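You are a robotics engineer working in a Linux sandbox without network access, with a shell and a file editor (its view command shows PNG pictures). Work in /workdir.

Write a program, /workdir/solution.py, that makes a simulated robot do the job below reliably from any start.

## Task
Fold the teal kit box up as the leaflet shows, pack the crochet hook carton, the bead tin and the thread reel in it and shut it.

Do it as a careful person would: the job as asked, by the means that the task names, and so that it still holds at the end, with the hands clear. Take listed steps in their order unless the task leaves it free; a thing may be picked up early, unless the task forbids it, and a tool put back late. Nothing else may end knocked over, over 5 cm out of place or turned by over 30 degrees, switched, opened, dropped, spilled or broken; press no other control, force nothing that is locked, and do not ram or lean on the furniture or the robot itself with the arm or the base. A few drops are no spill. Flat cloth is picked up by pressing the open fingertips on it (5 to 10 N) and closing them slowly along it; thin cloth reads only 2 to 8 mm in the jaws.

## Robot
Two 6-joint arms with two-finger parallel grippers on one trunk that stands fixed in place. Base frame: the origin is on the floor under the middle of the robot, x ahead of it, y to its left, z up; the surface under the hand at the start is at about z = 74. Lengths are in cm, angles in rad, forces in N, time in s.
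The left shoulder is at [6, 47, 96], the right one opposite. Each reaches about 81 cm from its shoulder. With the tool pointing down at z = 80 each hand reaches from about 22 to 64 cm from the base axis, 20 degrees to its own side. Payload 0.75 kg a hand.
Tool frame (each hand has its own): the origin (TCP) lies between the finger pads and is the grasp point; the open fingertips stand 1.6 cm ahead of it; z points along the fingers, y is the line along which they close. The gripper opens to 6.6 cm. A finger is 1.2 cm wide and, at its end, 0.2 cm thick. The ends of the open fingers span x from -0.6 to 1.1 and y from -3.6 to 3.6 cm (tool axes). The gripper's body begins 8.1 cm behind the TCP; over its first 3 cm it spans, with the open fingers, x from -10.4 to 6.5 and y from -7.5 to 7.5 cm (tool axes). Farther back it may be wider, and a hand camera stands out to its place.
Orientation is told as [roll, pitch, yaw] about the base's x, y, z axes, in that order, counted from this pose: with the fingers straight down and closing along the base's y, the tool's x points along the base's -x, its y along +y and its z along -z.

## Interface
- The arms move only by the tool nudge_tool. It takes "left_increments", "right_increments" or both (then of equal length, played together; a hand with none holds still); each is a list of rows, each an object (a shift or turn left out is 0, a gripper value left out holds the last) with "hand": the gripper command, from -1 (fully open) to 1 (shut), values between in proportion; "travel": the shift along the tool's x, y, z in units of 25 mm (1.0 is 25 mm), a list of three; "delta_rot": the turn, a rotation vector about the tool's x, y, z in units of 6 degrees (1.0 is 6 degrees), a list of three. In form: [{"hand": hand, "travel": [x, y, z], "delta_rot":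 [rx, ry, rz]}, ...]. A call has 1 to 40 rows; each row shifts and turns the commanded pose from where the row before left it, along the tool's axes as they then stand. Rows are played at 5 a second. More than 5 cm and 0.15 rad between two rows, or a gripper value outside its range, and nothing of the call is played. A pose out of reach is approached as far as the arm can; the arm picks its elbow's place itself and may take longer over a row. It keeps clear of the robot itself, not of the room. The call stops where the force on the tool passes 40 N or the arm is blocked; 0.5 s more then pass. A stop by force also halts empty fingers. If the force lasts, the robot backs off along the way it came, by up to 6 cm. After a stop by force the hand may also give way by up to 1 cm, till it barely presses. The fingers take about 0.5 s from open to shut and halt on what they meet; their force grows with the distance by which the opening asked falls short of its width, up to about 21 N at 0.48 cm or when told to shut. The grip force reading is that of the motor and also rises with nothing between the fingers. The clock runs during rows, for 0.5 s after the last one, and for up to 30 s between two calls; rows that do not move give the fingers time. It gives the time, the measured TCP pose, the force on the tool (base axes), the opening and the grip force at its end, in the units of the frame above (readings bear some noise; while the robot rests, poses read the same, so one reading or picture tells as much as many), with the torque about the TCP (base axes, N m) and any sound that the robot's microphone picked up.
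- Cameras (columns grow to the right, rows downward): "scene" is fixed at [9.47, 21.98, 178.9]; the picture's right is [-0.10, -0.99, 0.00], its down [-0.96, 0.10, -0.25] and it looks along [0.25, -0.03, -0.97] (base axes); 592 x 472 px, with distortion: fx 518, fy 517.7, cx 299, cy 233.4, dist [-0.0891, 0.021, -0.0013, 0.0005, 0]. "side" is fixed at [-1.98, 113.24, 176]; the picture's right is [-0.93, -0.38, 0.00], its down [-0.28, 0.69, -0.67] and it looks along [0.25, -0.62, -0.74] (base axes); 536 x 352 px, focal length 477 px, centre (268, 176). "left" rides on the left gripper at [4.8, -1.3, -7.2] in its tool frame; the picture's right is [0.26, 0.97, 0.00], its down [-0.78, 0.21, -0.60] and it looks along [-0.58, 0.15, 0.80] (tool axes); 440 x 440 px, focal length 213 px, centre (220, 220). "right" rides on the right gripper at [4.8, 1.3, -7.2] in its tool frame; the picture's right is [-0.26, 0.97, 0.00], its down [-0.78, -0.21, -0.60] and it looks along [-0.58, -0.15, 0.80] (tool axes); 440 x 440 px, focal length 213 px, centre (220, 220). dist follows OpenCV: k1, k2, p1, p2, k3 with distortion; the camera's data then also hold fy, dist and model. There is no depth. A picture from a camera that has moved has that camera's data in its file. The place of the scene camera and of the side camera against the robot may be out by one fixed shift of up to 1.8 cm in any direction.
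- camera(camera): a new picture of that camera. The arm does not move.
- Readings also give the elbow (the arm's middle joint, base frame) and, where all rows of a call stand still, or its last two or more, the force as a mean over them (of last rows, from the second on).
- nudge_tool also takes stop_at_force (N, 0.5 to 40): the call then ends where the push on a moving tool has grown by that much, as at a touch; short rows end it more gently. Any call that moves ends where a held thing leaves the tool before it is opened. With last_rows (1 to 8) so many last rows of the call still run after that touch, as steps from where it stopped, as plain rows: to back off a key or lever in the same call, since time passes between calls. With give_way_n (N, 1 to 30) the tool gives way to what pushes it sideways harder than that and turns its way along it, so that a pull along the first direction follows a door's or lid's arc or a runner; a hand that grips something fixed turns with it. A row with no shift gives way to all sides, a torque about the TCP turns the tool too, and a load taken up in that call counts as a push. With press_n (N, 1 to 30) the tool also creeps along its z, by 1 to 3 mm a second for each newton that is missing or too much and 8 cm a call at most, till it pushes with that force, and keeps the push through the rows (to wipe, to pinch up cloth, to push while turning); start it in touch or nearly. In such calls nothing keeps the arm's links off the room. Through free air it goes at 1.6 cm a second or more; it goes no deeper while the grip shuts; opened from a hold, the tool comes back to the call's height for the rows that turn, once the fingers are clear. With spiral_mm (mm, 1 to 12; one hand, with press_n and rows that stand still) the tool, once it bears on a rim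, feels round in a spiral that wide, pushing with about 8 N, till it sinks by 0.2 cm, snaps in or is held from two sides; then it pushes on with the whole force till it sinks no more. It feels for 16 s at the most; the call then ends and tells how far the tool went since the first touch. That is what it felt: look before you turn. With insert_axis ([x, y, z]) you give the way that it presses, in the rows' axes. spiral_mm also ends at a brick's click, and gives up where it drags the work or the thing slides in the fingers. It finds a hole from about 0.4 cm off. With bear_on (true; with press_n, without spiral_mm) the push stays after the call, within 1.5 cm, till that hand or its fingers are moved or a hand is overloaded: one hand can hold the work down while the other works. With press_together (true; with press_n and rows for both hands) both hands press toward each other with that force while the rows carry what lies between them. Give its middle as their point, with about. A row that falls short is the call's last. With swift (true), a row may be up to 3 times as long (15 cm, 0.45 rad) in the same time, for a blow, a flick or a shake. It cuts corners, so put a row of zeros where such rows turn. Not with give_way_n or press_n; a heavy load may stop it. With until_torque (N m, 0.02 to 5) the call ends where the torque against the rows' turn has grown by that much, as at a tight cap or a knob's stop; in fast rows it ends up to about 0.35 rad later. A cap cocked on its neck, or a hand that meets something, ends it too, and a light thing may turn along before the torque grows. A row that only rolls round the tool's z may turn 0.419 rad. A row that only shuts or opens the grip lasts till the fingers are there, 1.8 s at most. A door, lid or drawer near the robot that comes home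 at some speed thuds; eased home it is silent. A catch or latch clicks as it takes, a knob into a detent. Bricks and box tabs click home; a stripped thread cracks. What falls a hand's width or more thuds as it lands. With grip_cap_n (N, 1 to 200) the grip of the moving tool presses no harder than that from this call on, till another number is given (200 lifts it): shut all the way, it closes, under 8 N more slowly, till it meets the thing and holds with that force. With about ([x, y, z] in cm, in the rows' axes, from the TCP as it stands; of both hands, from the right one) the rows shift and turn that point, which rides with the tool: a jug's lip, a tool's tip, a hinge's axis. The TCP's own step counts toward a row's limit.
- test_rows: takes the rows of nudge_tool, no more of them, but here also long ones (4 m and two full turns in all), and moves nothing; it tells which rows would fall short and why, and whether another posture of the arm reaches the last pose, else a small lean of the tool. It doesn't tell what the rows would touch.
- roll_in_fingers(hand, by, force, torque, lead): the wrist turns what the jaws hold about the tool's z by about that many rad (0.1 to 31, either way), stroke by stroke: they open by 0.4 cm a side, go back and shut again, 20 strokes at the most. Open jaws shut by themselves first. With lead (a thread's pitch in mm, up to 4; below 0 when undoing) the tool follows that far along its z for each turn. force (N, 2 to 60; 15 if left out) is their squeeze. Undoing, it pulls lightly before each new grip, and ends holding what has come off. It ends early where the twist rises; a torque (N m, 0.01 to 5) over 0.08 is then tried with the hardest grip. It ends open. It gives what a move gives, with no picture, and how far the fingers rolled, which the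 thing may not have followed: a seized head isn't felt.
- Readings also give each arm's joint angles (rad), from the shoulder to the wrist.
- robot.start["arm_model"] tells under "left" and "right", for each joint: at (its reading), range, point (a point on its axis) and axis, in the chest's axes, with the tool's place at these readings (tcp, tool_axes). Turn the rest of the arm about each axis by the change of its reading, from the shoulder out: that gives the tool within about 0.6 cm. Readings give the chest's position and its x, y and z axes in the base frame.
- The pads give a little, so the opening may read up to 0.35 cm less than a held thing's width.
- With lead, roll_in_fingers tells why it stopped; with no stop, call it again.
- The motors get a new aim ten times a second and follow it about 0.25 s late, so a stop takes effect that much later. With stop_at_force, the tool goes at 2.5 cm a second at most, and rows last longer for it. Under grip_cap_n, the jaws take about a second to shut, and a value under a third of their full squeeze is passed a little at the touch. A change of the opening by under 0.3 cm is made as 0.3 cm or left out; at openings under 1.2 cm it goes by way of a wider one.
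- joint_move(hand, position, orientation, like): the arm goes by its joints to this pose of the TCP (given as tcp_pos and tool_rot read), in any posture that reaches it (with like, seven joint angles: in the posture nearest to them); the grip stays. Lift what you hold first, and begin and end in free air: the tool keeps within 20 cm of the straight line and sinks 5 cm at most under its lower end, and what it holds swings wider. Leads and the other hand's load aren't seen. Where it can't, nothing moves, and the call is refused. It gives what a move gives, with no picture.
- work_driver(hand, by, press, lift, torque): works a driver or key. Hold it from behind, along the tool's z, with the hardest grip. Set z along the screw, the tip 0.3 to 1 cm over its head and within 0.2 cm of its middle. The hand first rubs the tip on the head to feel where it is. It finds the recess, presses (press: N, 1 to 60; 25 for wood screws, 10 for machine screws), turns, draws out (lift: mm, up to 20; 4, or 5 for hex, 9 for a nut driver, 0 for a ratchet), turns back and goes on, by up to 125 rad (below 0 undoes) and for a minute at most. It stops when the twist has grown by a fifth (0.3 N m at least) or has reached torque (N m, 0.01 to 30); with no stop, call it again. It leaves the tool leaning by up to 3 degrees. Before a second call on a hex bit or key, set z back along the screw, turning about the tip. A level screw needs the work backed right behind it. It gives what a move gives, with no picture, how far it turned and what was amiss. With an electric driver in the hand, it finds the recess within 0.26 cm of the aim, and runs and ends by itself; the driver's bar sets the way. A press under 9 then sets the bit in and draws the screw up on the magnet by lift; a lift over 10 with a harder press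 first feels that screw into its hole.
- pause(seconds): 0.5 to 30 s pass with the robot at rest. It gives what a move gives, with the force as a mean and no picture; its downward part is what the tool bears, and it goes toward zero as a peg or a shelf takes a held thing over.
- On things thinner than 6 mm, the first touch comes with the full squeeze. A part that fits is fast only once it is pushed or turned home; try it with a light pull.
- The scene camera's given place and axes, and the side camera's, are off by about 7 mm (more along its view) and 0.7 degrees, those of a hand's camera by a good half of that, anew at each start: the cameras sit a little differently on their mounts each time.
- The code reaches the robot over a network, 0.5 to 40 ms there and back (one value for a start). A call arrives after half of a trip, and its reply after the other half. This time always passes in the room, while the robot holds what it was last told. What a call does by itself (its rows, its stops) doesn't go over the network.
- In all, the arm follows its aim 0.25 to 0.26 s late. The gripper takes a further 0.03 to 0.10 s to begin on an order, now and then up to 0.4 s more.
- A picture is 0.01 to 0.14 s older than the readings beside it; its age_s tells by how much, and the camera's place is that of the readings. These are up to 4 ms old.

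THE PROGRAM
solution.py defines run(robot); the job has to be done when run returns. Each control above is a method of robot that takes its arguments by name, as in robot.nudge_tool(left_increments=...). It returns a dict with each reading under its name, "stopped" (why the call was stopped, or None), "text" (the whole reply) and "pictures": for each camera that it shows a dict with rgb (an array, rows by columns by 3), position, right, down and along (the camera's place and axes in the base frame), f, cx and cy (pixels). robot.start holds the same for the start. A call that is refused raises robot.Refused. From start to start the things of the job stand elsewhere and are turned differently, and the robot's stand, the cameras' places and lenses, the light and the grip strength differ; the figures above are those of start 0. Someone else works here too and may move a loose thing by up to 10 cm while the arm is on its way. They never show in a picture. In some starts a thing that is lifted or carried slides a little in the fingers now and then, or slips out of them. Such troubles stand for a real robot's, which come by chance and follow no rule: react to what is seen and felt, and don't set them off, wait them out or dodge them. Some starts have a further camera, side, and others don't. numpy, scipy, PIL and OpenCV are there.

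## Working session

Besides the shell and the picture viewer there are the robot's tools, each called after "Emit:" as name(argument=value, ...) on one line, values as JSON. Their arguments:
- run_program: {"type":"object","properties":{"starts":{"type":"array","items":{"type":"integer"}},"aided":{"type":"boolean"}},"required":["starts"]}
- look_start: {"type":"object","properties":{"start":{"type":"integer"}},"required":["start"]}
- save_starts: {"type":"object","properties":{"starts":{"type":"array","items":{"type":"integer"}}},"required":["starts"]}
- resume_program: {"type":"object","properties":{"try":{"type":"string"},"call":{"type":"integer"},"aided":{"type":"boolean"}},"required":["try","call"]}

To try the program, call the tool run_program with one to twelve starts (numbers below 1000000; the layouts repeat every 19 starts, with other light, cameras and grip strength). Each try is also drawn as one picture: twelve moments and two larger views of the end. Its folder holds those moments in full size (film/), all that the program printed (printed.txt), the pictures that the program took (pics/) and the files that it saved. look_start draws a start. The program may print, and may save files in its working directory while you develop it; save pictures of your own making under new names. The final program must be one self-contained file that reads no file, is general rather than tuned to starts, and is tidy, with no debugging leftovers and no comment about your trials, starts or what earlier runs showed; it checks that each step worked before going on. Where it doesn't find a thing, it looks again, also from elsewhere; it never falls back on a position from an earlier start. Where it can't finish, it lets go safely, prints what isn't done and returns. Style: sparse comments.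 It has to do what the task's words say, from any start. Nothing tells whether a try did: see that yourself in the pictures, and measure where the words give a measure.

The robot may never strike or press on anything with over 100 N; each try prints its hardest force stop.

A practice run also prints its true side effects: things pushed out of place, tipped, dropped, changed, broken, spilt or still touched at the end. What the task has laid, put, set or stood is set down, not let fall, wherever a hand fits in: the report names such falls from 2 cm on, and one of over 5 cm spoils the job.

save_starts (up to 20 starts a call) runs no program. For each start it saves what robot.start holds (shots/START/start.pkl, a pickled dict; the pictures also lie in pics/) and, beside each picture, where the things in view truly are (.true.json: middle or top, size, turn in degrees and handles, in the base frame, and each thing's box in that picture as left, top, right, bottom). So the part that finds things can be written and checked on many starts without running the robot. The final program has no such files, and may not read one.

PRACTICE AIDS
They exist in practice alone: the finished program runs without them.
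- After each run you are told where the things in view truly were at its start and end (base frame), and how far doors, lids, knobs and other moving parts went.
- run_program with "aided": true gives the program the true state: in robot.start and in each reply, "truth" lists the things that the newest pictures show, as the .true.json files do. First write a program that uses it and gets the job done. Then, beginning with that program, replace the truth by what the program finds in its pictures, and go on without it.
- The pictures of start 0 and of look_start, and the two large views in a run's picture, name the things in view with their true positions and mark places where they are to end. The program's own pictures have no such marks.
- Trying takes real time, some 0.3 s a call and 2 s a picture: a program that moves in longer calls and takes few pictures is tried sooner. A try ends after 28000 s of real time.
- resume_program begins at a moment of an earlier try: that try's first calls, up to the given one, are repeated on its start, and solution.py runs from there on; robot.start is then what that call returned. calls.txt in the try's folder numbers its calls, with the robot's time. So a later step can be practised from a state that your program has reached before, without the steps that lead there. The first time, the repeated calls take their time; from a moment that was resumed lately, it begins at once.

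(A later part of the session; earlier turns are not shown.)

```bash
cd /workdir && ls && wc -l src/*.py solution.py && cat mk.py | head -60
```

```text
core.py
data.py
dev.py
dry.py
ed.py
fl.py
mk.py
mk.sh
mock.py
montage.py
old
pics
pm.py
prim.py
rect.py
reg.py
rl.py
runs
shots
sm.py
solution.py
src
start0
t_a.py
t_b.py
t_c.py
t_cal1.py
t_cal2.py
t_d.py
t_d2.py
t_e.py
t_f.py
t_fit1.py
t_g.py
t_h.py
t_tip.py
t_top.py
top.py
tr.py
v
vis.py
xlib.py
   164 src/a_geom.py
   188 src/b_model.py
   254 src/c_track.py
    95 src/d_items.py
   211 src/e_hands.py
   307 src/f_bench.py
   415 src/g_fold.py
   107 src/h_job.py
  1851 solution.py
  3592 total
#!/usr/bin/env python3
"""./mk.py final | ./mk.py [last=K] [resume=RUN first=K] [extra=file.py]"""
import sys,glob,pickle
src=''.join(open(f).read().rstrip('\n')+'\n\n\n' for f in sorted(glob.glob('/workdir/src/[a-z]_*.py'))).rstrip('\n')+'\n'
if sys.argv[1:]!=['final']:
    o=dict(a.split('=') for a in sys.argv[1:]); extra=open(o.pop('extra')).read() if 'extra' in o else ''
    o={k:int(v) if v.isdigit() and k!='resume' else v for k,v in o.items()}
    src+=open('/workdir/dev.py').read().replace('#OPTS','DEV.update(%r)'%o)+extra
    if 'resume' in o: print('resume at call',pickle.load(open(glob.glob('/workdir/runs/%s/marks.pkl'%o['resume'])[0],'rb'))[o['first']][0])
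compile(src,'solution.py','exec'); open('/workdir/solution.py','w').write(src); print(src.count('\n'),'lines')
```

```bash
cd /workdir && cat src/g_fold.py
```

```text
# ---------------------------------------------------------------- folding

# A point of the crease, the way the flap lies from it, its length, and how far inside a finger may stand.
Flap = namedtuple('Flap', 'u v outward length depth')
FLAPS = {'near side': Flap(-8.6, 1, (-1, 0), 5.4, 4.3), 'far side': Flap(8.6, 2, (1, 0), 5.4, 4.3),
         'near wing': Flap(-8.25, 23.5, (-1, 0), 4.75, 3.8), 'far wing': Flap(8.25, 23.5, (1, 0), 4.75, 3.8),
         'inner': Flap(-2, -14.1, (0, -1), 5.5, 4.3), 'flap': Flap(0, 30.1, (0, 1), 4.65, 3.8)}


EFFORTS = cycle(((23, 10), (17, 7), (23, 7), (27, 12), (20, 5)))


def on_front(wall, bend, along, off=0.0, facing=0.0):
    """A place on the inner wall, seen from the front crease, for given angles of the front and the inner wall."""
    slope = wall + bend
    return (vec(0, .075) + 5.41 * polar(wall) + .49 * polar(wall + bend / 2) + along * polar(slope)
            + .075 * polar(slope - 90) - off * polar(max(slope, facing)))


def on_lid(wall, lid, along, off=0.0, flap=0.0, down=0.0):
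    """A place (v, h) on the lid or, down from its end, on its flap."""
    return (vec(8.45, .075) + 5.4 * polar(wall) + along * polar(wall + lid) + off * polar(wall + lid - 90)
            + down * polar(wall + lid + flap))


class Folder(Bench):
    """Creases the card. It springs back by about 40 %, so every fold is overbent and then measured."""

    def angle(self, name):
        return self.box[name] + (self.box['top'] if name == 'inner' else 0)

    def crease(self, name):
        flap = FLAPS[name]

        def reach(crease):
            return margin('left', [crease.inner((-d, 0), roll, span) for d, span in ((.5, OPEN), (4.5, 1))
                                   for roll in (-3, 20, 30, 38, 45)])

        creases = [Crease('left', self.box.point(flap.u, flap.v), self.box.direction(*flap.outward), pitch)
                   for pitch in (0, 10, 15, 20, 25, 30, 35)]
        return next((crease for crease in creases if reach(crease) > 0), max(creases, key=reach))

    def land(self, crease, depth, roll, over, force):
        """Stands the inner fingertip on the card, depth inside the crease. Returns where it is aimed."""
        hands, place = self.hands, vec(-depth, CARD)
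        hands.travel('left', crease.inner(place + (0, over + 1.5), roll, OPEN), crease.inner(place + (0, over), roll, OPEN))
        touch = place + (0, .2 * (roll < 0))
        hands.move('left', crease.inner(touch + (0, .5), roll, OPEN), crease.inner(touch, roll, OPEN),
                   crease.inner(touch, roll, OPEN, force), step=1)
        return place

    def skim(self, crease, place, roll, force):
        """Rolls the hand till the outer fingertip, which stood on the table, only just clears it."""
        hands = self.hands
        table = max(crease.tip(hands, 1)[1], crease.tip(hands, -1)[1] - .25)
        roll += max(0, -2 - crease.roll(hands))
        for n in range(10):
            clearance = crease.tip(hands, 1)[1] - table
            if n and .008 < clearance < .05:
                break
            roll += .4 if clearance <= .008 else -max(.25, 6 * clearance)
            hands.move('left', crease.inner(place, roll, OPEN, force))
        return roll

    def squeeze(self, crease, place, roll, force, least, cap):
        hands = self.hands
        while hands.gap('left') > least + .3:
            gap = max(least, hands.gap('left') - 1.5)
            spans = np.linspace(hands.gap('left'), gap, 5)[1:]
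            hands.move('left', *[crease.inner(place, roll, span, force) for span in spans], cap=cap)
            if hands.gap('left') > gap + .3:
                break

    def let_spring(self, crease, place, roll, force):
        gap = self.hands.gap('left')
        way = [crease.inner(place, roll + (2 - roll) * k * k, min(OPEN, gap + (OPEN - gap) * 1.3 * k), force * (1 - k))
               for k in np.linspace(0, 1, 10)[1:]]
        self.hands.move('left', *way, crease.inner(place + (0, 7), 2, OPEN), step=3, turn=7.4, cap=200)

    def lever_up(self, name, press, pinch):
        """Takes the flap between a fingertip inside the crease and one at its edge, and rolls the hand inward."""
        hands, flap, crease, rest = self.hands, FLAPS[name], self.crease(name), max(0, self.angle(name))
        flat, force = rest < 10, vec(0, -press)
        depth = min(OPEN - flap.length * cos(rest) - (.55 if rest < 30 else .7), flap.depth)
        roll = -3 if flat else .5
        place = self.land(crease, depth, roll, flap.length * sin(rest) + 1.2, force)
        if flat:
            roll = self.skim(crease, place, roll, force)
        if rest < 20:
            span, force = flap.length * cos(rest) + depth, force - (1, 0)
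            hands.move('left', *[crease.inner(place, roll, s, force, s - span + .8) for s in ((OPEN + span) / 2, span)], cap=pinch)
        else:
            self.squeeze(crease, place, roll, force, depth + .4, 8)
        gap = hands.gap('left')
        edge_on = gap > depth + 1.2
        rolls = roll + vec(1.5, 3.5, 6, 9, 12, 16, 20, 25, 30, 35, 40, 45) if flat else np.linspace(roll, 45, 10)[1:]
        way = [crease.inner(place, r, gap if edge_on else depth * cos(r) + .4, force * (1 - r / 150), edge_on) for r in rolls]
        hands.move('left', *way, turn=7, cap=pinch if edge_on else 12)
        if not flat:
            self.squeeze(crease, place, rolls[-1], .7 * force, .3, 7 if edge_on else 14)
        self.let_spring(crease, place, rolls[-1], .7 * force)

    def overbend(self, name, gap):
        """Presses a standing flap nearly flat onto the inner finger and holds it there."""
        flap, crease, force = FLAPS[name], self.crease(name), vec(0, -16)
        depth = min(flap.depth, OPEN - flap.length * cos(self.angle(name)) - .95)
        place = self.land(crease, depth, 1, 6.2, force)
        way = [crease.inner(place, roll, depth * cos(roll) + .4, force) for roll in np.linspace(1, 42, 10)]
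        way += [crease.inner(place, 42, span, .8 * force) for span in [*np.linspace(way[-1].gap, gap, 5)] + [gap] * 22]
        self.hands.move('left', *way, turn=7)
        self.let_spring(crease, place, 42, .5 * force)

    def fold_flap(self, name, least, place, gap=1.6):
        """Works a flap up till it rests at the least angle or more. Each stroke drags the box, so it is put back."""
        box, flap = self.box, FLAPS[name]
        self.watch()
        self.check(('left', 'right'), .6 * flap.u, flap.v)
        for _ in range(16):
            if self.angle(name) >= least:
                return
            if max(box['near side'], box['far side']) > 60:
                self.slide_box(place, 2.6)
            rest = self.angle(name)
            if flap.depth + flap.length * cos(rest) < OPEN - .45:
                self.overbend(name, gap)
                gap = max(gap - .25, .6)
                box.expect(name, box[name] + 6, 12)
            else:
                self.lever_up(name, *(next(EFFORTS) if rest < 10 else (17, 7)))
                box.expect(name, box[name] + 15, 25)
            box.guess({ear: (box[ear] - 10, 12) for ear in FOLDS if PANELS[ear].parent == name and rest > 36})
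            self.check(('left', 'right'), .6 * flap.u, flap.v, name)
        raise Setback(f'the {name} does not stay up')

    def hold_down(self, u, v, lean, spin=0, bearing=0):
        point = self.box.point(u, v, CARD)
        touch = tip_at(point, leaning('left', point, lean, spin, bearing), 0, x=0)
        self.hands.travel('left', shifted(touch, 1.2 * UP))
        self.hands.move('left', touch, touch._replace(force=-18 * UP), step=.7)

    def twist_ear(self, end):
        """Pinches a front ear from above and turns it in, as far as the wrist allows."""
        box, hands, side, name = self.box, self.hands, END[end] + ' side', END[end] + ' front ear'
        outward, ahead, hinge = box.direction(end, 0), box.direction(0, -1), box.point(8.6 * end, -8.3, .08)

        def pose(wall, fold, flip, lean, gap=None):
            upward, inward = outward * cos(wall) + UP * sin(wall), UP * cos(wall) - outward * sin(wall)
            along = ahead * cos(fold) + inward * sin(fold)
            point = hinge + 3.5 * upward + 3.8 * along
            slant = np.tan(np.radians(lean)) * (along @ unit((SHOULDER['right'] - point) * FLAT))
            return tip_at(point, frame(-upward - slant * along, flip * cross(upward, along)), gap)

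        def turn(last, *grip):
            # lifted at first, so that the ear's lower edge passes over the front wall's
            return [shifted(pose(85, fold, *grip), np.interp(fold, (30, 90), (.6, 0)) * UP) for fold in np.linspace(box[name], last, 14)]

        def ease(plan):
            way = turn(*plan)
            joints = [inverse('right', p, R) for p, R, *_ in way]
            if margin('right', way) < -1.2 or np.abs(np.diff([q[5] for q in joints])).max() > 2:
                return -99
            return plan[0] / 30 + min(0, margin('right', way)) - .01 * plan[2] - .01 * max(abs(q[5]) for q in joints)

        plans = [(last, flip, lean) for last in (162, 90) if last > box[name] + 60 for flip in (1, -1) for lean in (0, 10, 20, 30)]
        last, *grip = plan = max(plans, key=ease)
        if ease(plan) < -50:
            raise Setback(f'the {name} is out of reach')
        astride, way, rest = pose(box[side], box[name], *grip, 4), turn(last, *grip), .58 * last - 6
        hands.travel('right', shifted(astride, 3.5 * UP))
        hands.move('right', astride)
        hands.move('right', astride._replace(gap=0))
        if hands.move('right', way[0], *way, *way[-1:] * 6, turn=7.4, tries=1):
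            hands.move('right', *[pose(86, fold, *grip) for fold in np.linspace(last, rest + 7, 5)], pose(86, rest, *grip, 2.5), turn=7.4)
        free = hands.aim['right']._replace(gap=3)
        hands.move('right', free, free, shifted(free, 5 * UP), shifted(free, 9 * UP)._replace(gap=OPEN), step=3)

    def fold_front_ears(self):
        box, hands = self.box, self.hands
        self.slide_box(PACKING_PLACE)
        for end in (-1, 1):
            name = END[end] + ' front ear'
            for _ in range(5):
                if box[name] > 76:
                    break
                if 'left' not in hands.pressing:
                    self.watch()
                    self.hold_down(0, 21, 20)
                    box.loosen(name, 6)
                    self.check(('right',), 0, -8, name)
                self.twist_ear(end)
                box.loosen(END[end] + ' side', 5)
                box.expect(name, 65, 35)
                self.check(('right',), 4 * end, -8, name)
            else:
                raise Setback(f'the {name} does not stay in')
        self.watch()
        if 'left' in hands.pressing:
            self.let_up('left')

    def roll_front_over(self, crease):
        """One finger raises the front wall while the other bends the inner wall over the ears and down."""
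        hands, front, bend = self.hands, self.box['front'], self.angle('inner')

        def under(wall, more, roll, span, back=0):
            out, h = on_front(wall, max(bend, min(more, 67)), 5.25, 1.7, 113 + roll)
            return crease.inner((out + .15 + back, max(h, .35)), roll, span)

        def astride(wall, more, low):
            place = on_front(wall, more, 3.55) + (.15, .2)
            across = vec(.1 + low * cos(wall), low) - place
            return crease.inner(place, np.degrees(np.arctan2(across[1], across[0])), np.hypot(*across))

        if front < 15:
            rising = [(front, bend, -40, 0), (7, bend + 14, -40, 0), (14, bend + 22, -40, 0), (27, bend + 25, -42, 1.5),
                      (40, bend + 28, -45, 4), (55, bend + 30, -48, 4.6), (68, 63, -50, 4.8), (74, 67, -46, 4.8)]
            start = under(*rising[0], 1.5)
            way = [under(*stage) for stage in rising if stage[0] >= front] + [astride(80, 78, 4.2), astride(82, 95, 4)]
        else:
            start = crease.outer((5.4 * cos(front) + 1.7, 2.7 * sin(front)), -55, OPEN)
            way = [crease.outer(min(4.2, 3.2 / sin(wall)) * polar(wall) + (.15, 0), -55, OPEN) for wall in np.linspace(front, 84, 6)]
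        hands.travel('right', shifted(start, 2 * UP), start)
        hands.move('right', *way, astride(83, 110, 3.9), astride(84, 125, 3.7), astride(86, 138, 3.2), astride(88, 150, 2.7),
                   crease.outer((.15, 2), 0, 1.9), step=.7)
        hands.move('right', *[crease.outer((.1, 2), 0, span) for span in (1.4, .9, .6, .6)])
        hands.move('right', *[hands.aim['right']._replace(gap=0)] * 3, cap=12)

    def press_home(self):
        """Presses on top of the pinched wall, easing the pinch now and then, till the tabs click into their slots."""
        box, hands = self.box, self.hands
        fingers = unit(box.direction(.66, -.27, -1))
        top = tip_at(box.point(-6.1, -8.3, 5.85), frame(fingers, cross(fingers, cross(UP, fingers))), 0)
        touch, before = hands.aim['left']._replace(force=np.zeros(3)), hands.pose('right')
        up, near = shifted(touch, box.direction(-5, 2, 7)), shifted(top, box.direction(-2, 3, 3))
        hands.move('left', touch, up, *swing('left', up, near), *[shifted(top, 2 * UP)] * 2, turn=7.4)
        hands.trim('left')
        after = hands.pose('right')
        top = top._replace(p=after.p + after.R @ before.R.T @ (top.p - before.p))
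        hands.move('left', shifted(top, UP), top, step=.5)
        for force in (14, 19, 24):
            hands.move('left', top._replace(force=-force * UP), tries=1)
            for gap in (1.4, 0):
                if 'click' not in hands.heard:
                    hands.move('right', *[hands.aim['right']._replace(gap=gap)] * 4, cap=12)
            if 'click' in hands.heard:
                break
        hands.move('left', top, shifted(top, 1.5 * UP), shifted(top, box.direction(-4, 7, 4)))

    def fold_front(self):
        box, hands = self.box, self.hands
        self.slide_box(PACKING_PLACE, 1.5)
        self.watch()
        self.hold_down(-2, 6, 30, 180, -38)
        box.loosen('inner', 3)
        self.check(('right',), 0, -12)
        crease, hands.heard = Crease('right', box.point(4.5, -8.45), box.direction(0, -1)), ''
        self.roll_front_over(crease)
        if .4 < hands.gap('right') < .9:
            self.press_home()
        free = crease.outer((.4, crease.tip(hands, 1)[1]), 0, OPEN)
        hands.move('right', free, free, free, crease.outer((1, 9), 0, OPEN), step=1, cap=200)
        if 'left' in hands.pressing:
            self.let_up('left')
        hands.stow('left')
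        self.watch()
        walls = [END[end] + part for end in END for part in (' side', ' front ear')]
        locked = {'front': (90, 1), 'top': (93, 1), 'inner': (87, 1), **{name: (90, 1) for name in walls}}
        sprung = {'front': (55, 25), 'top': (35, 15), 'inner': (75, 25), **{name: (88, 5) for name in walls}}
        self.check(('right',), 0, -5, 'front', guesses=[locked if 'click' in hands.heard else sprung])
        if box['front'] < 82 or self.angle('inner') < 160:
            raise Setback('the inner wall has not locked')
        box.guess(locked)

    def from_outside(self):
        return frame(self.box.direction(0, sin(58), -cos(58)), self.box.direction(-1, 0))

    def bear_on_front(self):
        """Leans on the top of the front wall with the flanks of the right fingers."""
        box, R = self.box, self.from_outside()
        touch = Way(box.point(0, -8.2, 5.55) - R @ vec(1.35, 0, .2), R, 4)
        self.hands.travel('right', shifted(touch, box.direction(0, -.7, 2)))
        self.hands.move('right', shifted(touch, box.direction(0, -.7)), touch._replace(force=box.direction(0, 5, -14)), step=.5)

    def leave_front(self):
        touch = self.hands.aim['right']._replace(force=np.zeros(3))
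        self.hands.move('right', touch, shifted(touch, .8 * UP), shifted(touch, self.box.direction(0, -4.5, 1.5)))

    def sweep_ear(self, end):
        """Pushes a back ear round with the shut fingers."""
        box, hands = self.box, self.hands
        R = leaning('left', box.point(6 * end, 8), 12)

        def at(fold, h=3.2):
            return tip_at(box.point(end * (8.6 - 4 * sin(fold)), 8.22 + 4 * cos(fold), h), R, 0)

        first = box[END[end] + ' back ear'] - 28
        hands.travel('left', at(first, 7))
        hands.move('left', *map(at, np.linspace(first, 147, 12)), *[at(147)] * 10, *map(at, np.linspace(147, 65, 5)), at(65, 8))

    def fold_back_ears(self):
        box = self.box
        self.hands.stow('left')
        self.bear_on_front()
        box.jostle()
        for end in END:
            box.loosen(END[end] + ' back ear', 6)
        self.inspect('left', 0, 9)
        for end in (1, -1):
            name = END[end] + ' back ear'
            for _ in range(4):
                if box[name] > 80:
                    break
                self.sweep_ear(end)
                box.jostle()
                box.expect(name, 65, 35)
                self.inspect('left', 4 * end, 9, folds=[name])
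            else:
                raise Setback(f'the {name} does not stay in')
        self.leave_front()

    def crease_back(self):
        """Raises the lid by its flap so that the back wall keeps a bend."""
        box, hands = self.box, self.hands
        self.slide_box(PACKING_PLACE, 2)
        hands.stow('left')
        self.bear_on_front()
        box.jostle()
        self.inspect('left', 0, 22)
        crease, first = Crease('left', box.point(0, 0), box.direction(0, 1), 20), box['back']

        def at(wall, gap=None):
            return crease.middle(on_lid(wall, box['lid'], 16.25, 0, box['flap'], 2.6), min(.8 * wall, 42), gap)

        hands.travel('left', shifted(at(first, 3.5), 4 * UP))
        hands.move('left', at(first))
        hands.move('left', at(first, 0), cap=14)
        hands.move('left', *map(at, np.linspace(first, 65, 8)), *[at(65)] * 6, *map(at, np.linspace(65, 20, 4)))
        hands.move('left', at(20, 4), at(20, 4), shifted(at(20, 4), 6 * UP), cap=200)
        self.leave_front()
        box.jostle()
        box.guess({'back': (14, 8), 'lid': (4, 6), 'flap': (box['flap'], 5)})
        self.watch()
        self.inspect('left', 0, 20, 'right', folds=['back'])
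        if box['back'] + .75 * box['lid'] < 10:
            raise Setback('the back wall does not stay up')

    def bring_lid_over(self):
        """Carries the lid over from behind. Returns whether its wings have entered the box."""
        box, hands = self.box, self.hands
        crease = Crease('left', box.point(0, 0), box.direction(0, 1))

        def behind(wall, lid, along, lean=55):
            return crease.middle(on_lid(wall, lid, along, .2), -lean, 0)

        if box['lid'] < 25:
            hands.travel('left', behind(5, 0, 21, 42))
            hands.move('left', behind(5, 0, 17, 42), behind(10, 0, 15.3, 44), behind(25, 0, 15.3, 48), behind(40, 8, 15),
                       behind(52, 18, 14.5), behind(65, 28, 13), behind(75, 32, 11.5), behind(84, 36, 10.5),
                       behind(90, 43, 9.6), *[behind(90, 50, 9.3)] * 2, step=1.2)
        else:
            # a lid that is bent already must not be pushed before the wall stands
            way = [behind(wall, 0, -.7) for wall in np.linspace(box['back'], 90, 6)]
            hands.travel('left', shifted(way[0], box.direction(0, 9, 2)))
            hands.move('left', shifted(way[0], box.direction(0, 2)), *way, step=1)
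            hands.move('left', *[crease.outer((8.6, 4.2), -roll, span) for roll, span in ((55, 3), (55, OPEN), (47, OPEN), (39, OPEN))], step=.5)
            hands.move('left', *[crease.inner(on_lid(90, 60, 6, .2), -39, span) for span in (5, 3, 1, 0)], behind(90, 58, 7))
        if np.linalg.norm(hands.pose('left').p - hands.aim['left'].p) > 1.1:
            return False
        return hands.move('left', self.on_top(56), self.on_top(58), step=.7, tries=1)

    def on_top(self, lid):
        """The shut left fingers on the lid, over the middle of the box."""
        crease = Crease('left', self.box.point(0, 0), self.box.direction(0, 1))
        return crease.middle((1, 5.55 + 7.45 * cos(lid) / sin(lid)), -55, 0)

    def tuck_flap(self):
        """Lowers the lid while the right fingertips steer its flap in behind the front wall."""
        box, hands = self.box, self.hands

        def beside(lid, out, below):
            v, h = on_lid(90, lid, 16.25 + out, -below)
            return tip_at(box.point(0, v - .15, h), self.from_outside(), 4, x=-.3)

        hands.move('right', beside(65, 6, 5), beside(65, 5, 3.2))
        hands.move('left', self.on_top(65), step=.5)
        box.jostle(.7, 2)
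        if not self.look('right', guesses=[{'back': (90, 2), 'lid': (65, 5), 'flap': (78, 6)}]) or box['back'] < 80:
            return
        hands.move('right', beside(65, 2, 3.2), beside(65, -1.5, 2.9), step=.7)
        stages = ((69, -1.5, 2.8), (72, -1.35, 2.7), (75, -1.1, 2.45), (78, -.8, 2.05), (80, -.5, 1.7))
        hands.go({'left': [self.on_top(stage[0]) for stage in stages], 'right': [beside(*stage) for stage in stages]})
        hands.move('right', beside(80, 2.8, 1), beside(70, 7, 1.2))
        hands.move('left', self.on_top(85), self.on_top(89), step=.5)

    def shut(self):
        box, hands = self.box, self.hands
        hands.stow('left')
        if box['back'] < 80:
            self.bear_on_front()
            box.jostle()
            self.inspect('left', 0, 15)
            entered = self.bring_lid_over()
            self.leave_front()
        else:
            hands.travel('right', tip_at(box.point(0, -14, 8), self.from_outside(), 4))
            hands.travel('left', self.on_top(min(box['lid'], 63) - 10))
            entered = hands.move('left', self.on_top(60), step=.5)
        if entered:
            self.tuck_flap()
        hands.move('left', *[shifted(hands.aim['left'], box.direction(0, v, h)) for v, h in ((0, 1.5), (4, 10), (12, 12))])
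        hands.stow('left')
        self.watch()
        self.check(('right',), 0, -4, 'lid', guesses=[{'back': (88, 2), 'lid': (80, 16), 'flap': (85, 5)},
                                                     {'back': (45, 15), 'lid': (30, 15), 'flap': (80, 5)}])
        if box['back'] + box['lid'] < 173:
            raise Setback('the lid does not stay shut')
```

```bash
cd /workdir && cat src/a_geom.py src/e_hands.py
```

```text
"""Folds the teal kit box, packs the carton, the tin and the reel in it and shuts it.

Lengths are in cm, forces in N, joint angles in rad and all other angles in degrees.
Box axes: u runs from the near side to the far side, v from the front wall to the lid, h up from the table.
"""
import re
from collections import namedtuple
from functools import lru_cache
from itertools import cycle

import cv2
import numpy as np
from scipy.spatial.transform import Rotation

TABLE = 74.0
UP = np.array([0.0, 0.0, 1.0])
FLAT = np.array([1.0, 1.0, 0.0])


class Setback(Exception):
    """A step did not go as planned and may be tried again."""


class Failure(Exception):
    """The job cannot be finished."""


def vec(*values):
    return np.array(values, float)


def unit(v):
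    return np.asarray(v, float) / np.linalg.norm(v)


def cos(deg):
    return np.cos(np.radians(deg))


def sin(deg):
    return np.sin(np.radians(deg))


def polar(deg):
    return vec(cos(deg), sin(deg))


def wrap(rad):
    return (rad + np.pi) % (2 * np.pi) - np.pi


def cross(a, b):
    return vec(a[1] * b[2] - a[2] * b[1], a[2] * b[0] - a[0] * b[2], a[0] * b[1] - a[1] * b[0])


def turned(rotvec):
    return cv2.Rodrigues(np.asarray(rotvec, float))[0]


def turn_of(R):
    return Rotation.from_matrix(R).as_rotvec()


def about(axis, deg):
    return turned(np.radians(deg) * np.asarray(axis, float))


def frame(z, y):
    z = unit(z)
    y = unit(y - z * (y @ z))
    return np.column_stack([cross(y, z), y, z])


# ---------------------------------------------------------------- arm kinematics

SHOULDER = {'left': vec(6, 47, 96), 'right': vec(6, -47, 96)}
UPPER_ARM, FOREARM, TOOL, ELBOW_CRANK = 30.594, 30.0, 20.0, np.arctan2(6, 30)
STIFFNESS = vec(90, 265, 227, 12, 37, 10)
OPEN = 6.6


def forearm_axes(waist, slope):
    out = vec(np.cos(waist), np.sin(waist), 0)
    side = vec(-out[1], out[0], 0)
    along = out * np.cos(slope) + UP * np.sin(slope)
    return out, side, along, cross(side, along)


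def forward(hand, q):
    lift = np.pi / 2 - q[1] - ELBOW_CRANK
    out, side, along, down = forearm_axes(q[0], lift - q[2])
    wrist = SHOULDER[hand] + UPPER_ARM * (out * np.cos(lift) + UP * np.sin(lift)) + FOREARM * along
    z = along * np.cos(q[4]) + np.sin(q[4]) * (down * np.cos(q[3]) + side * np.sin(q[3]))
    hinge = unit(cross(along, z))
    return wrist + TOOL * z, frame(z, hinge * np.cos(q[5]) + cross(z, hinge) * np.sin(q[5]))


def inverse(hand, p, R):
    """Joint angles for a TCP pose, or None beyond the arm's length."""
    z, y = R[:, 2], R[:, 1]
    w = p - TOOL * z - SHOULDER[hand]
    d = np.linalg.norm(w)
    if not 5 < d < UPPER_ARM + FOREARM - .05:
        return None
    waist = np.arctan2(w[1], w[0])
    lift = np.arcsin(w[2] / d) + np.arccos((UPPER_ARM ** 2 + d * d - FOREARM ** 2) / (2 * UPPER_ARM * d))
    elbow = np.arccos((d * d - UPPER_ARM ** 2 - FOREARM ** 2) / (2 * UPPER_ARM * FOREARM))
    _, side, along, down = forearm_axes(waist, lift - elbow)
    hinge = unit(cross(along, z))
    return vec(waist, np.pi / 2 - lift - ELBOW_CRANK, elbow, np.arctan2(z @ side, z @ down),
               np.arccos(np.clip(z @ along, -1, 1)), np.arctan2(cross(hinge, y) @ z, hinge @ y))


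def margin(hand, way):
    """How far the poses keep from the arm's limits, roughly in cm; below 0 they come close to one."""
    worst = 9.0
    for p, R, *_ in way:
        q = inverse(hand, p, R)
        if q is None:
            return -9.0
        reach = np.linalg.norm(p - TOOL * R[:, 2] - SHOULDER[hand])
        worst = min(worst, 57.3 - reach, 10 * (q[4] - .3), 10 * (2.05 - q[4]), 10 * (2.85 - abs(q[5])),
                    20 * (1.14 - q[1]))
    return worst


def friction_band(q):
    """Least and most by which weight and friction leave each joint off its command."""
    lift = np.pi / 2 - q[1] - ELBOW_CRANK
    slope = lift - q[2]
    hand = np.cos(slope) * np.cos(q[4]) + np.sin(slope) * np.sin(q[4]) * np.cos(q[3])
    shoulder = np.cos(lift) + .6 * np.cos(slope) + .15 * hand
    elbow = np.cos(slope) + .25 * hand
    return (vec(-.002, -.0267 + .0136 * shoulder, -.0173 + .0105 * elbow, -.004, -.0055, -.004),
            vec(.004, -.0007 + .0257 * shoulder, .0032 + .0063 * elbow, .004, .0047, .004))


def wind_up(hand, q, force):
    """By how much to command each joint too far so that the tool pushes with this force."""
    if not force.any():
        return np.zeros(6)
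    p = forward(hand, q)[0]
    return vec(*[(forward(hand, q + d)[0] - p) @ force * 100 for d in np.eye(6) * 1e-4]) / STIFFNESS


# A waypoint: TCP pose, jaw opening (None keeps it) and the force to push with.
Way = namedtuple('Way', 'p R gap force', defaults=(None, np.zeros(3)))


def tip_at(point, R, gap=None, force=0, y=0.0, x=.25):
    """The waypoint that brings the point (x, y) of the fingertips' plane to a place."""
    return Way(point - R @ vec(x, y, 1.6), R, gap, force + np.zeros(3))


def shifted(way, by):
    return way._replace(p=way.p + by)


def leaning(hand, point, lean, spin=0, bearing=0):
    """A tool orientation whose fingers point away from the shoulder by the angle lean."""
    out = about(UP, bearing) @ unit((point - SHOULDER[hand]) * FLAT)
    return frame(out * sin(lean) - UP * cos(lean), cross(UP, out)) @ about(UP, spin)


# ---------------------------------------------------------------- moving the arms

def tool_axes(angles):
    return Rotation.from_euler('xyz', angles).as_matrix() @ np.diag([-1.0, 1, -1])


def pieces(start, end, step, turn):
    return int(np.ceil(max(1e-3, np.linalg.norm(end.p - start.p) / step, np.linalg.norm(end.force - start.force) / 4,
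                           np.degrees(np.linalg.norm(turn_of(start.R.T @ end.R))) / turn) - 1e-6))


def blend(start, end, share):
    return Way(start.p + (end.p - start.p) * share, start.R @ turned(turn_of(start.R.T @ end.R) * share),
               start.gap if end.gap is None else end.gap, start.force + (end.force - start.force) * share)


def in_steps(starts, ways, step, turn):
    """Cuts the hands' ways into equally many short steps."""
    paths = {hand: [starts[hand]] for hand in ways}
    for k in range(max(map(len, ways.values()))):
        legs = {hand: (paths[hand][-1], way[min(k, len(way) - 1)]) for hand, way in ways.items()}
        n = max(pieces(*leg, step, turn) for leg in legs.values())
        for hand, leg in legs.items():
            paths[hand] += [blend(*leg, (i + 1) / n) for i in range(n)]
    return {hand: path[1:] for hand, path in paths.items()}


def row(start, end):
    values = {'travel': (start.R.T @ (end.p - start.p) / 2.5).tolist(),
              'delta_rot': (np.degrees(turn_of(start.R.T @ end.R)) / 6).tolist()}
    return values if end.gap is None else {**values, 'hand': float(np.clip(1 - 2 * end.gap / OPEN, -1, 1))}


def raised(hand, way, height):
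    """The waypoint lifted to a height over the table and drawn in to where the arm reaches."""
    p = vec(*way.p[:2], max(way.p[2], TABLE + height))
    while np.linalg.norm(p - TOOL * way.R[:, 2] - SHOULDER[hand]) > 58:
        p = p + .5 * unit((SHOULDER[hand] - p + TOOL * way.R[:, 2]) * FLAT)
    return Way(p, way.R, way.gap)


def swing(hand, start, end):
    """A straight way on which the wrist turns joint by joint, so never through a limit."""
    first, last = inverse(hand, start.p, start.R), inverse(hand, end.p, end.R)
    if first is None or last is None:
        raise Setback(f'a place is beyond the {hand} arm')
    n = int(np.abs(last - first).max() / .3) + 1
    return [Way(start.p + (end.p - start.p) * k / n, forward(hand, first + (last - first) * k / n)[1], end.gap)
            for k in range(1, n + 1)]


def arm_balls(pose, elbow, hand):
    """Balls that cover an arm, as (centre, radius)."""
    gripper = [(.3, y, z, r) for y, z, r in ((-3.6, .3, 1.8), (0, 0, 2), (3.6, .3, 1.8), (-4, -3.5, 2.9), (0, -4, 3), (4, -3.5, 2.9),
                                           (-5.8, -8, 3.3), (0, -8.5, 5), (5.8, -8, 3.3), (0, -13, 5.2), (0, -17, 5.2))]
    balls = [(pose.p + pose.R @ ball[:3], ball[3]) for ball in gripper + [(-7.5, 0, -11.5, 4.5), (5, 0, -8, 3.2)]]
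    links = np.vstack([np.linspace(pose.p - TOOL * pose.R[:, 2], elbow, 8), np.linspace(elbow, SHOULDER[hand], 6)])
    return balls + list(zip(links, np.linspace(5, 8, len(links))))


class Hands:
    """Moves the hands through true poses, allowing for the joints' offsets, friction and give."""

    def __init__(self, robot, tracker):
        self.robot, self.tracker, self.reading = robot, tracker, robot.start
        self.command, self.aim, self.load, self.lag = {}, {}, {}, {}
        self.pressing, self.clear, self.heard = {}, {}, ''
        for hand in SHOULDER:
            self.resync(hand)

    def read(self, hand):
        return Way(vec(*self.reading[hand + '_tcp_pos']), tool_axes(self.reading[hand + '_tool_rot']))

    def joints(self, hand):
        return inverse(hand, *self.read(hand)[:2])

    def pose(self, hand):
        return Way(*forward(hand, self.joints(hand) + self.tracker.offsets(hand)))

    def tip(self, hand, y=0.0, x=.25):
        pose = self.pose(hand)
        return pose.p + pose.R @ vec(x, y, 1.6)

    def gap(self, hand):
        return self.reading[hand + '_finger_gap']

    def resync(self, hand):
        self.command[hand], self.aim[hand] = self.read(hand), self.pose(hand)
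        self.load[hand], self.lag[hand] = self.joints(hand), np.zeros(6)

    def trim(self, hand):
        """Corrects the record of the command, which every stop upsets, by where the free hand has come to rest."""
        pose, aim, command = self.pose(hand), self.aim[hand], self.command[hand]
        self.command[hand] = Way(command.p + pose.p - aim.p, pose.R @ aim.R.T @ command.R)

    def commanded(self, hand, way):
        """The pose to command next so that the hand arrives at a waypoint."""
        q = inverse(hand, way.p, way.R)
        if q is None or q[1] > 1.23 or not .1 < q[4] < 2.2 or abs(q[5]) > 3.05:
            raise Setback(f'a place is beyond the {hand} arm')
        q = q - self.tracker.offsets(hand)
        load = q + wind_up(hand, q, way.force)
        self.lag[hand] = np.clip(self.lag[hand] - 8 * wrap(load - self.load[hand]), *friction_band(q))
        self.load[hand] = load
        return Way(*forward(hand, load - self.lag[hand]), way.gap)

    def play(self, paths, options):
        """Plays the steps. Returns the number of the step at which the robot stopped, or None."""
        rows, owners, commands = {hand: [] for hand in paths}, [], dict(self.command)
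        for k in range(len(next(iter(paths.values())))):
            aims = {hand: [self.commanded(hand, path[k])] for hand, path in paths.items()}
            for hand, steps in in_steps(commands, aims, 4.9, 8.3).items():
                rows[hand] += [row(a, b) for a, b in zip([commands[hand]] + steps, steps)]
                commands[hand] = steps[-1]._replace(gap=None)
            owners += [k] * len(steps)
        for first in range(0, len(owners), 40):
            calls = {hand + '_increments': its[first:first + 40] for hand, its in rows.items()}
            self.reading = self.robot.nudge_tool(**calls, **options)
            text = self.reading['text']
            self.heard += ' '.join(re.findall(r'heard: (.*)', text))
            stop = re.search(r'stopped in row (\d+)', text) or re.search(r'out of reach.*?row (\d+)', text)
            if stop or self.reading['stopped']:
                for hand in SHOULDER if self.reading['stopped'] else paths:
                    self.resync(hand)
                return owners[min(first + int(stop[1] if stop else 1), len(owners)) - 1]
        self.command = commands
        self.aim.update({hand: path[-1]._replace(gap=None) for hand, path in paths.items()})
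        return None

    def go(self, ways, step=2.0, turn=4.6, cap=None, tries=3):
        """Moves each hand along its way, and takes the way up again after a stop. Returns whether it got to the end."""
        options = {} if cap is None else {'grip_cap_n': cap}
        for hand, way in ways.items():
            self.pressing.pop(hand, None)
            if way[-1].force.any():
                self.pressing[hand] = way[-1]
        for _ in range(tries):
            slack = {hand: [way] for hand, way in self.pressing.items() if not self.aim[hand].force.any()}
            paths = in_steps(self.aim, {**slack, **ways}, step, turn)
            stop = self.play(paths, options)
            if stop is None:
                return True
            ways, options = {hand: paths[hand][stop:] for hand in ways}, {}
        return False

    def move(self, hand, *way, **options):
        return self.go({hand: way}, **options)

    def approach(self, hand, *way, cap=None, tries=2):
        """Moves quickly through free air."""
        if not self.move(hand, *way, way[-1], step=4, turn=7.4, cap=cap, tries=tries):
            raise Setback(f'the {hand} arm was held up')
        self.trim(hand)

    def travel(self, hand, *way, height=8):
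        """Goes to a way's start over the top of everything on the table, and then along it."""
        height = max(height, self.tracker.height() + 4.5)
        start, end = raised(hand, self.aim[hand], height), raised(hand, way[0], height)
        self.approach(hand, start, *swing(hand, start, end), *way, cap=200)

    def park(self, hand, pose):
        if pieces(self.aim[hand], pose, 2.5, 8) > 1 or self.gap(hand) < OPEN - .5:
            self.travel(hand, pose, height=14)

    def stow(self, hand):
        p = SHOULDER[hand] * (0, .95, 0) + vec(29, 0, 98)
        self.park(hand, Way(p, leaning(hand, p, 0), OPEN))

    def picture(self, camera):
        data = self.robot.camera(camera=camera)['pictures'][camera]
        picture = Picture(camera, data, self.joints(camera) if camera in SHOULDER else None)
        for hand in SHOULDER:
            if hand != camera:
                picture.hide(arm_balls(self.pose(hand), vec(*self.reading[hand + '_elbow']), hand))
            elif self.gap(hand) > OPEN - .5:
                picture.known *= self.clear.get(hand, 1)
        return picture


class Crease:
    """A fold line as one hand works on it. Places are (out, h): across the line and up from the table."""

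    def __init__(self, hand, origin, outward, pitch=0, sign=None):
        self.hand, self.origin, self.outward, self.pitch = hand, origin, outward, pitch
        along = cross(UP, outward)
        self.along = along * np.sign(along @ (SHOULDER[hand] - origin))
        self.sign = sign or np.sign(cross(UP, origin - SHOULDER[hand]) @ outward)
        self.corner = .25 if not pitch else .8 if self.axes(0)[2, 0] < 0 else -.3

    def axes(self, roll):
        """Tool axes with the jaws across the line and the hand rolled inward."""
        body = cos(self.pitch) * (UP * cos(roll) - self.outward * sin(roll)) + sin(self.pitch) * self.along
        return frame(-body, self.sign * (self.outward * cos(roll) + UP * sin(roll)))

    def middle(self, place, roll, gap=None, force=(0, 0), y=0.0):
        return tip_at(self.origin + self.outward * place[0] + UP * place[1], self.axes(roll), gap,
                      self.outward * force[0] + UP * force[1], self.sign * y, self.corner)

    def inner(self, place, roll, span, force=(0, 0), squeeze=0.0):
        return self.middle(place, roll, span - squeeze, force, -span / 2)

    def outer(self, place, roll, span):
        return self.middle(place, roll, span, y=span / 2)

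    def tip(self, hands, side):
        """Where the inner (-1) or the outer (1) fingertip is."""
        offset = hands.tip(self.hand, side * self.sign * hands.gap(self.hand) / 2, self.corner) - self.origin
        return vec(offset @ self.outward, offset[2])

    def roll(self, hands):
        return np.degrees(np.arcsin(self.sign * hands.pose(self.hand).R[2, 1]))
```

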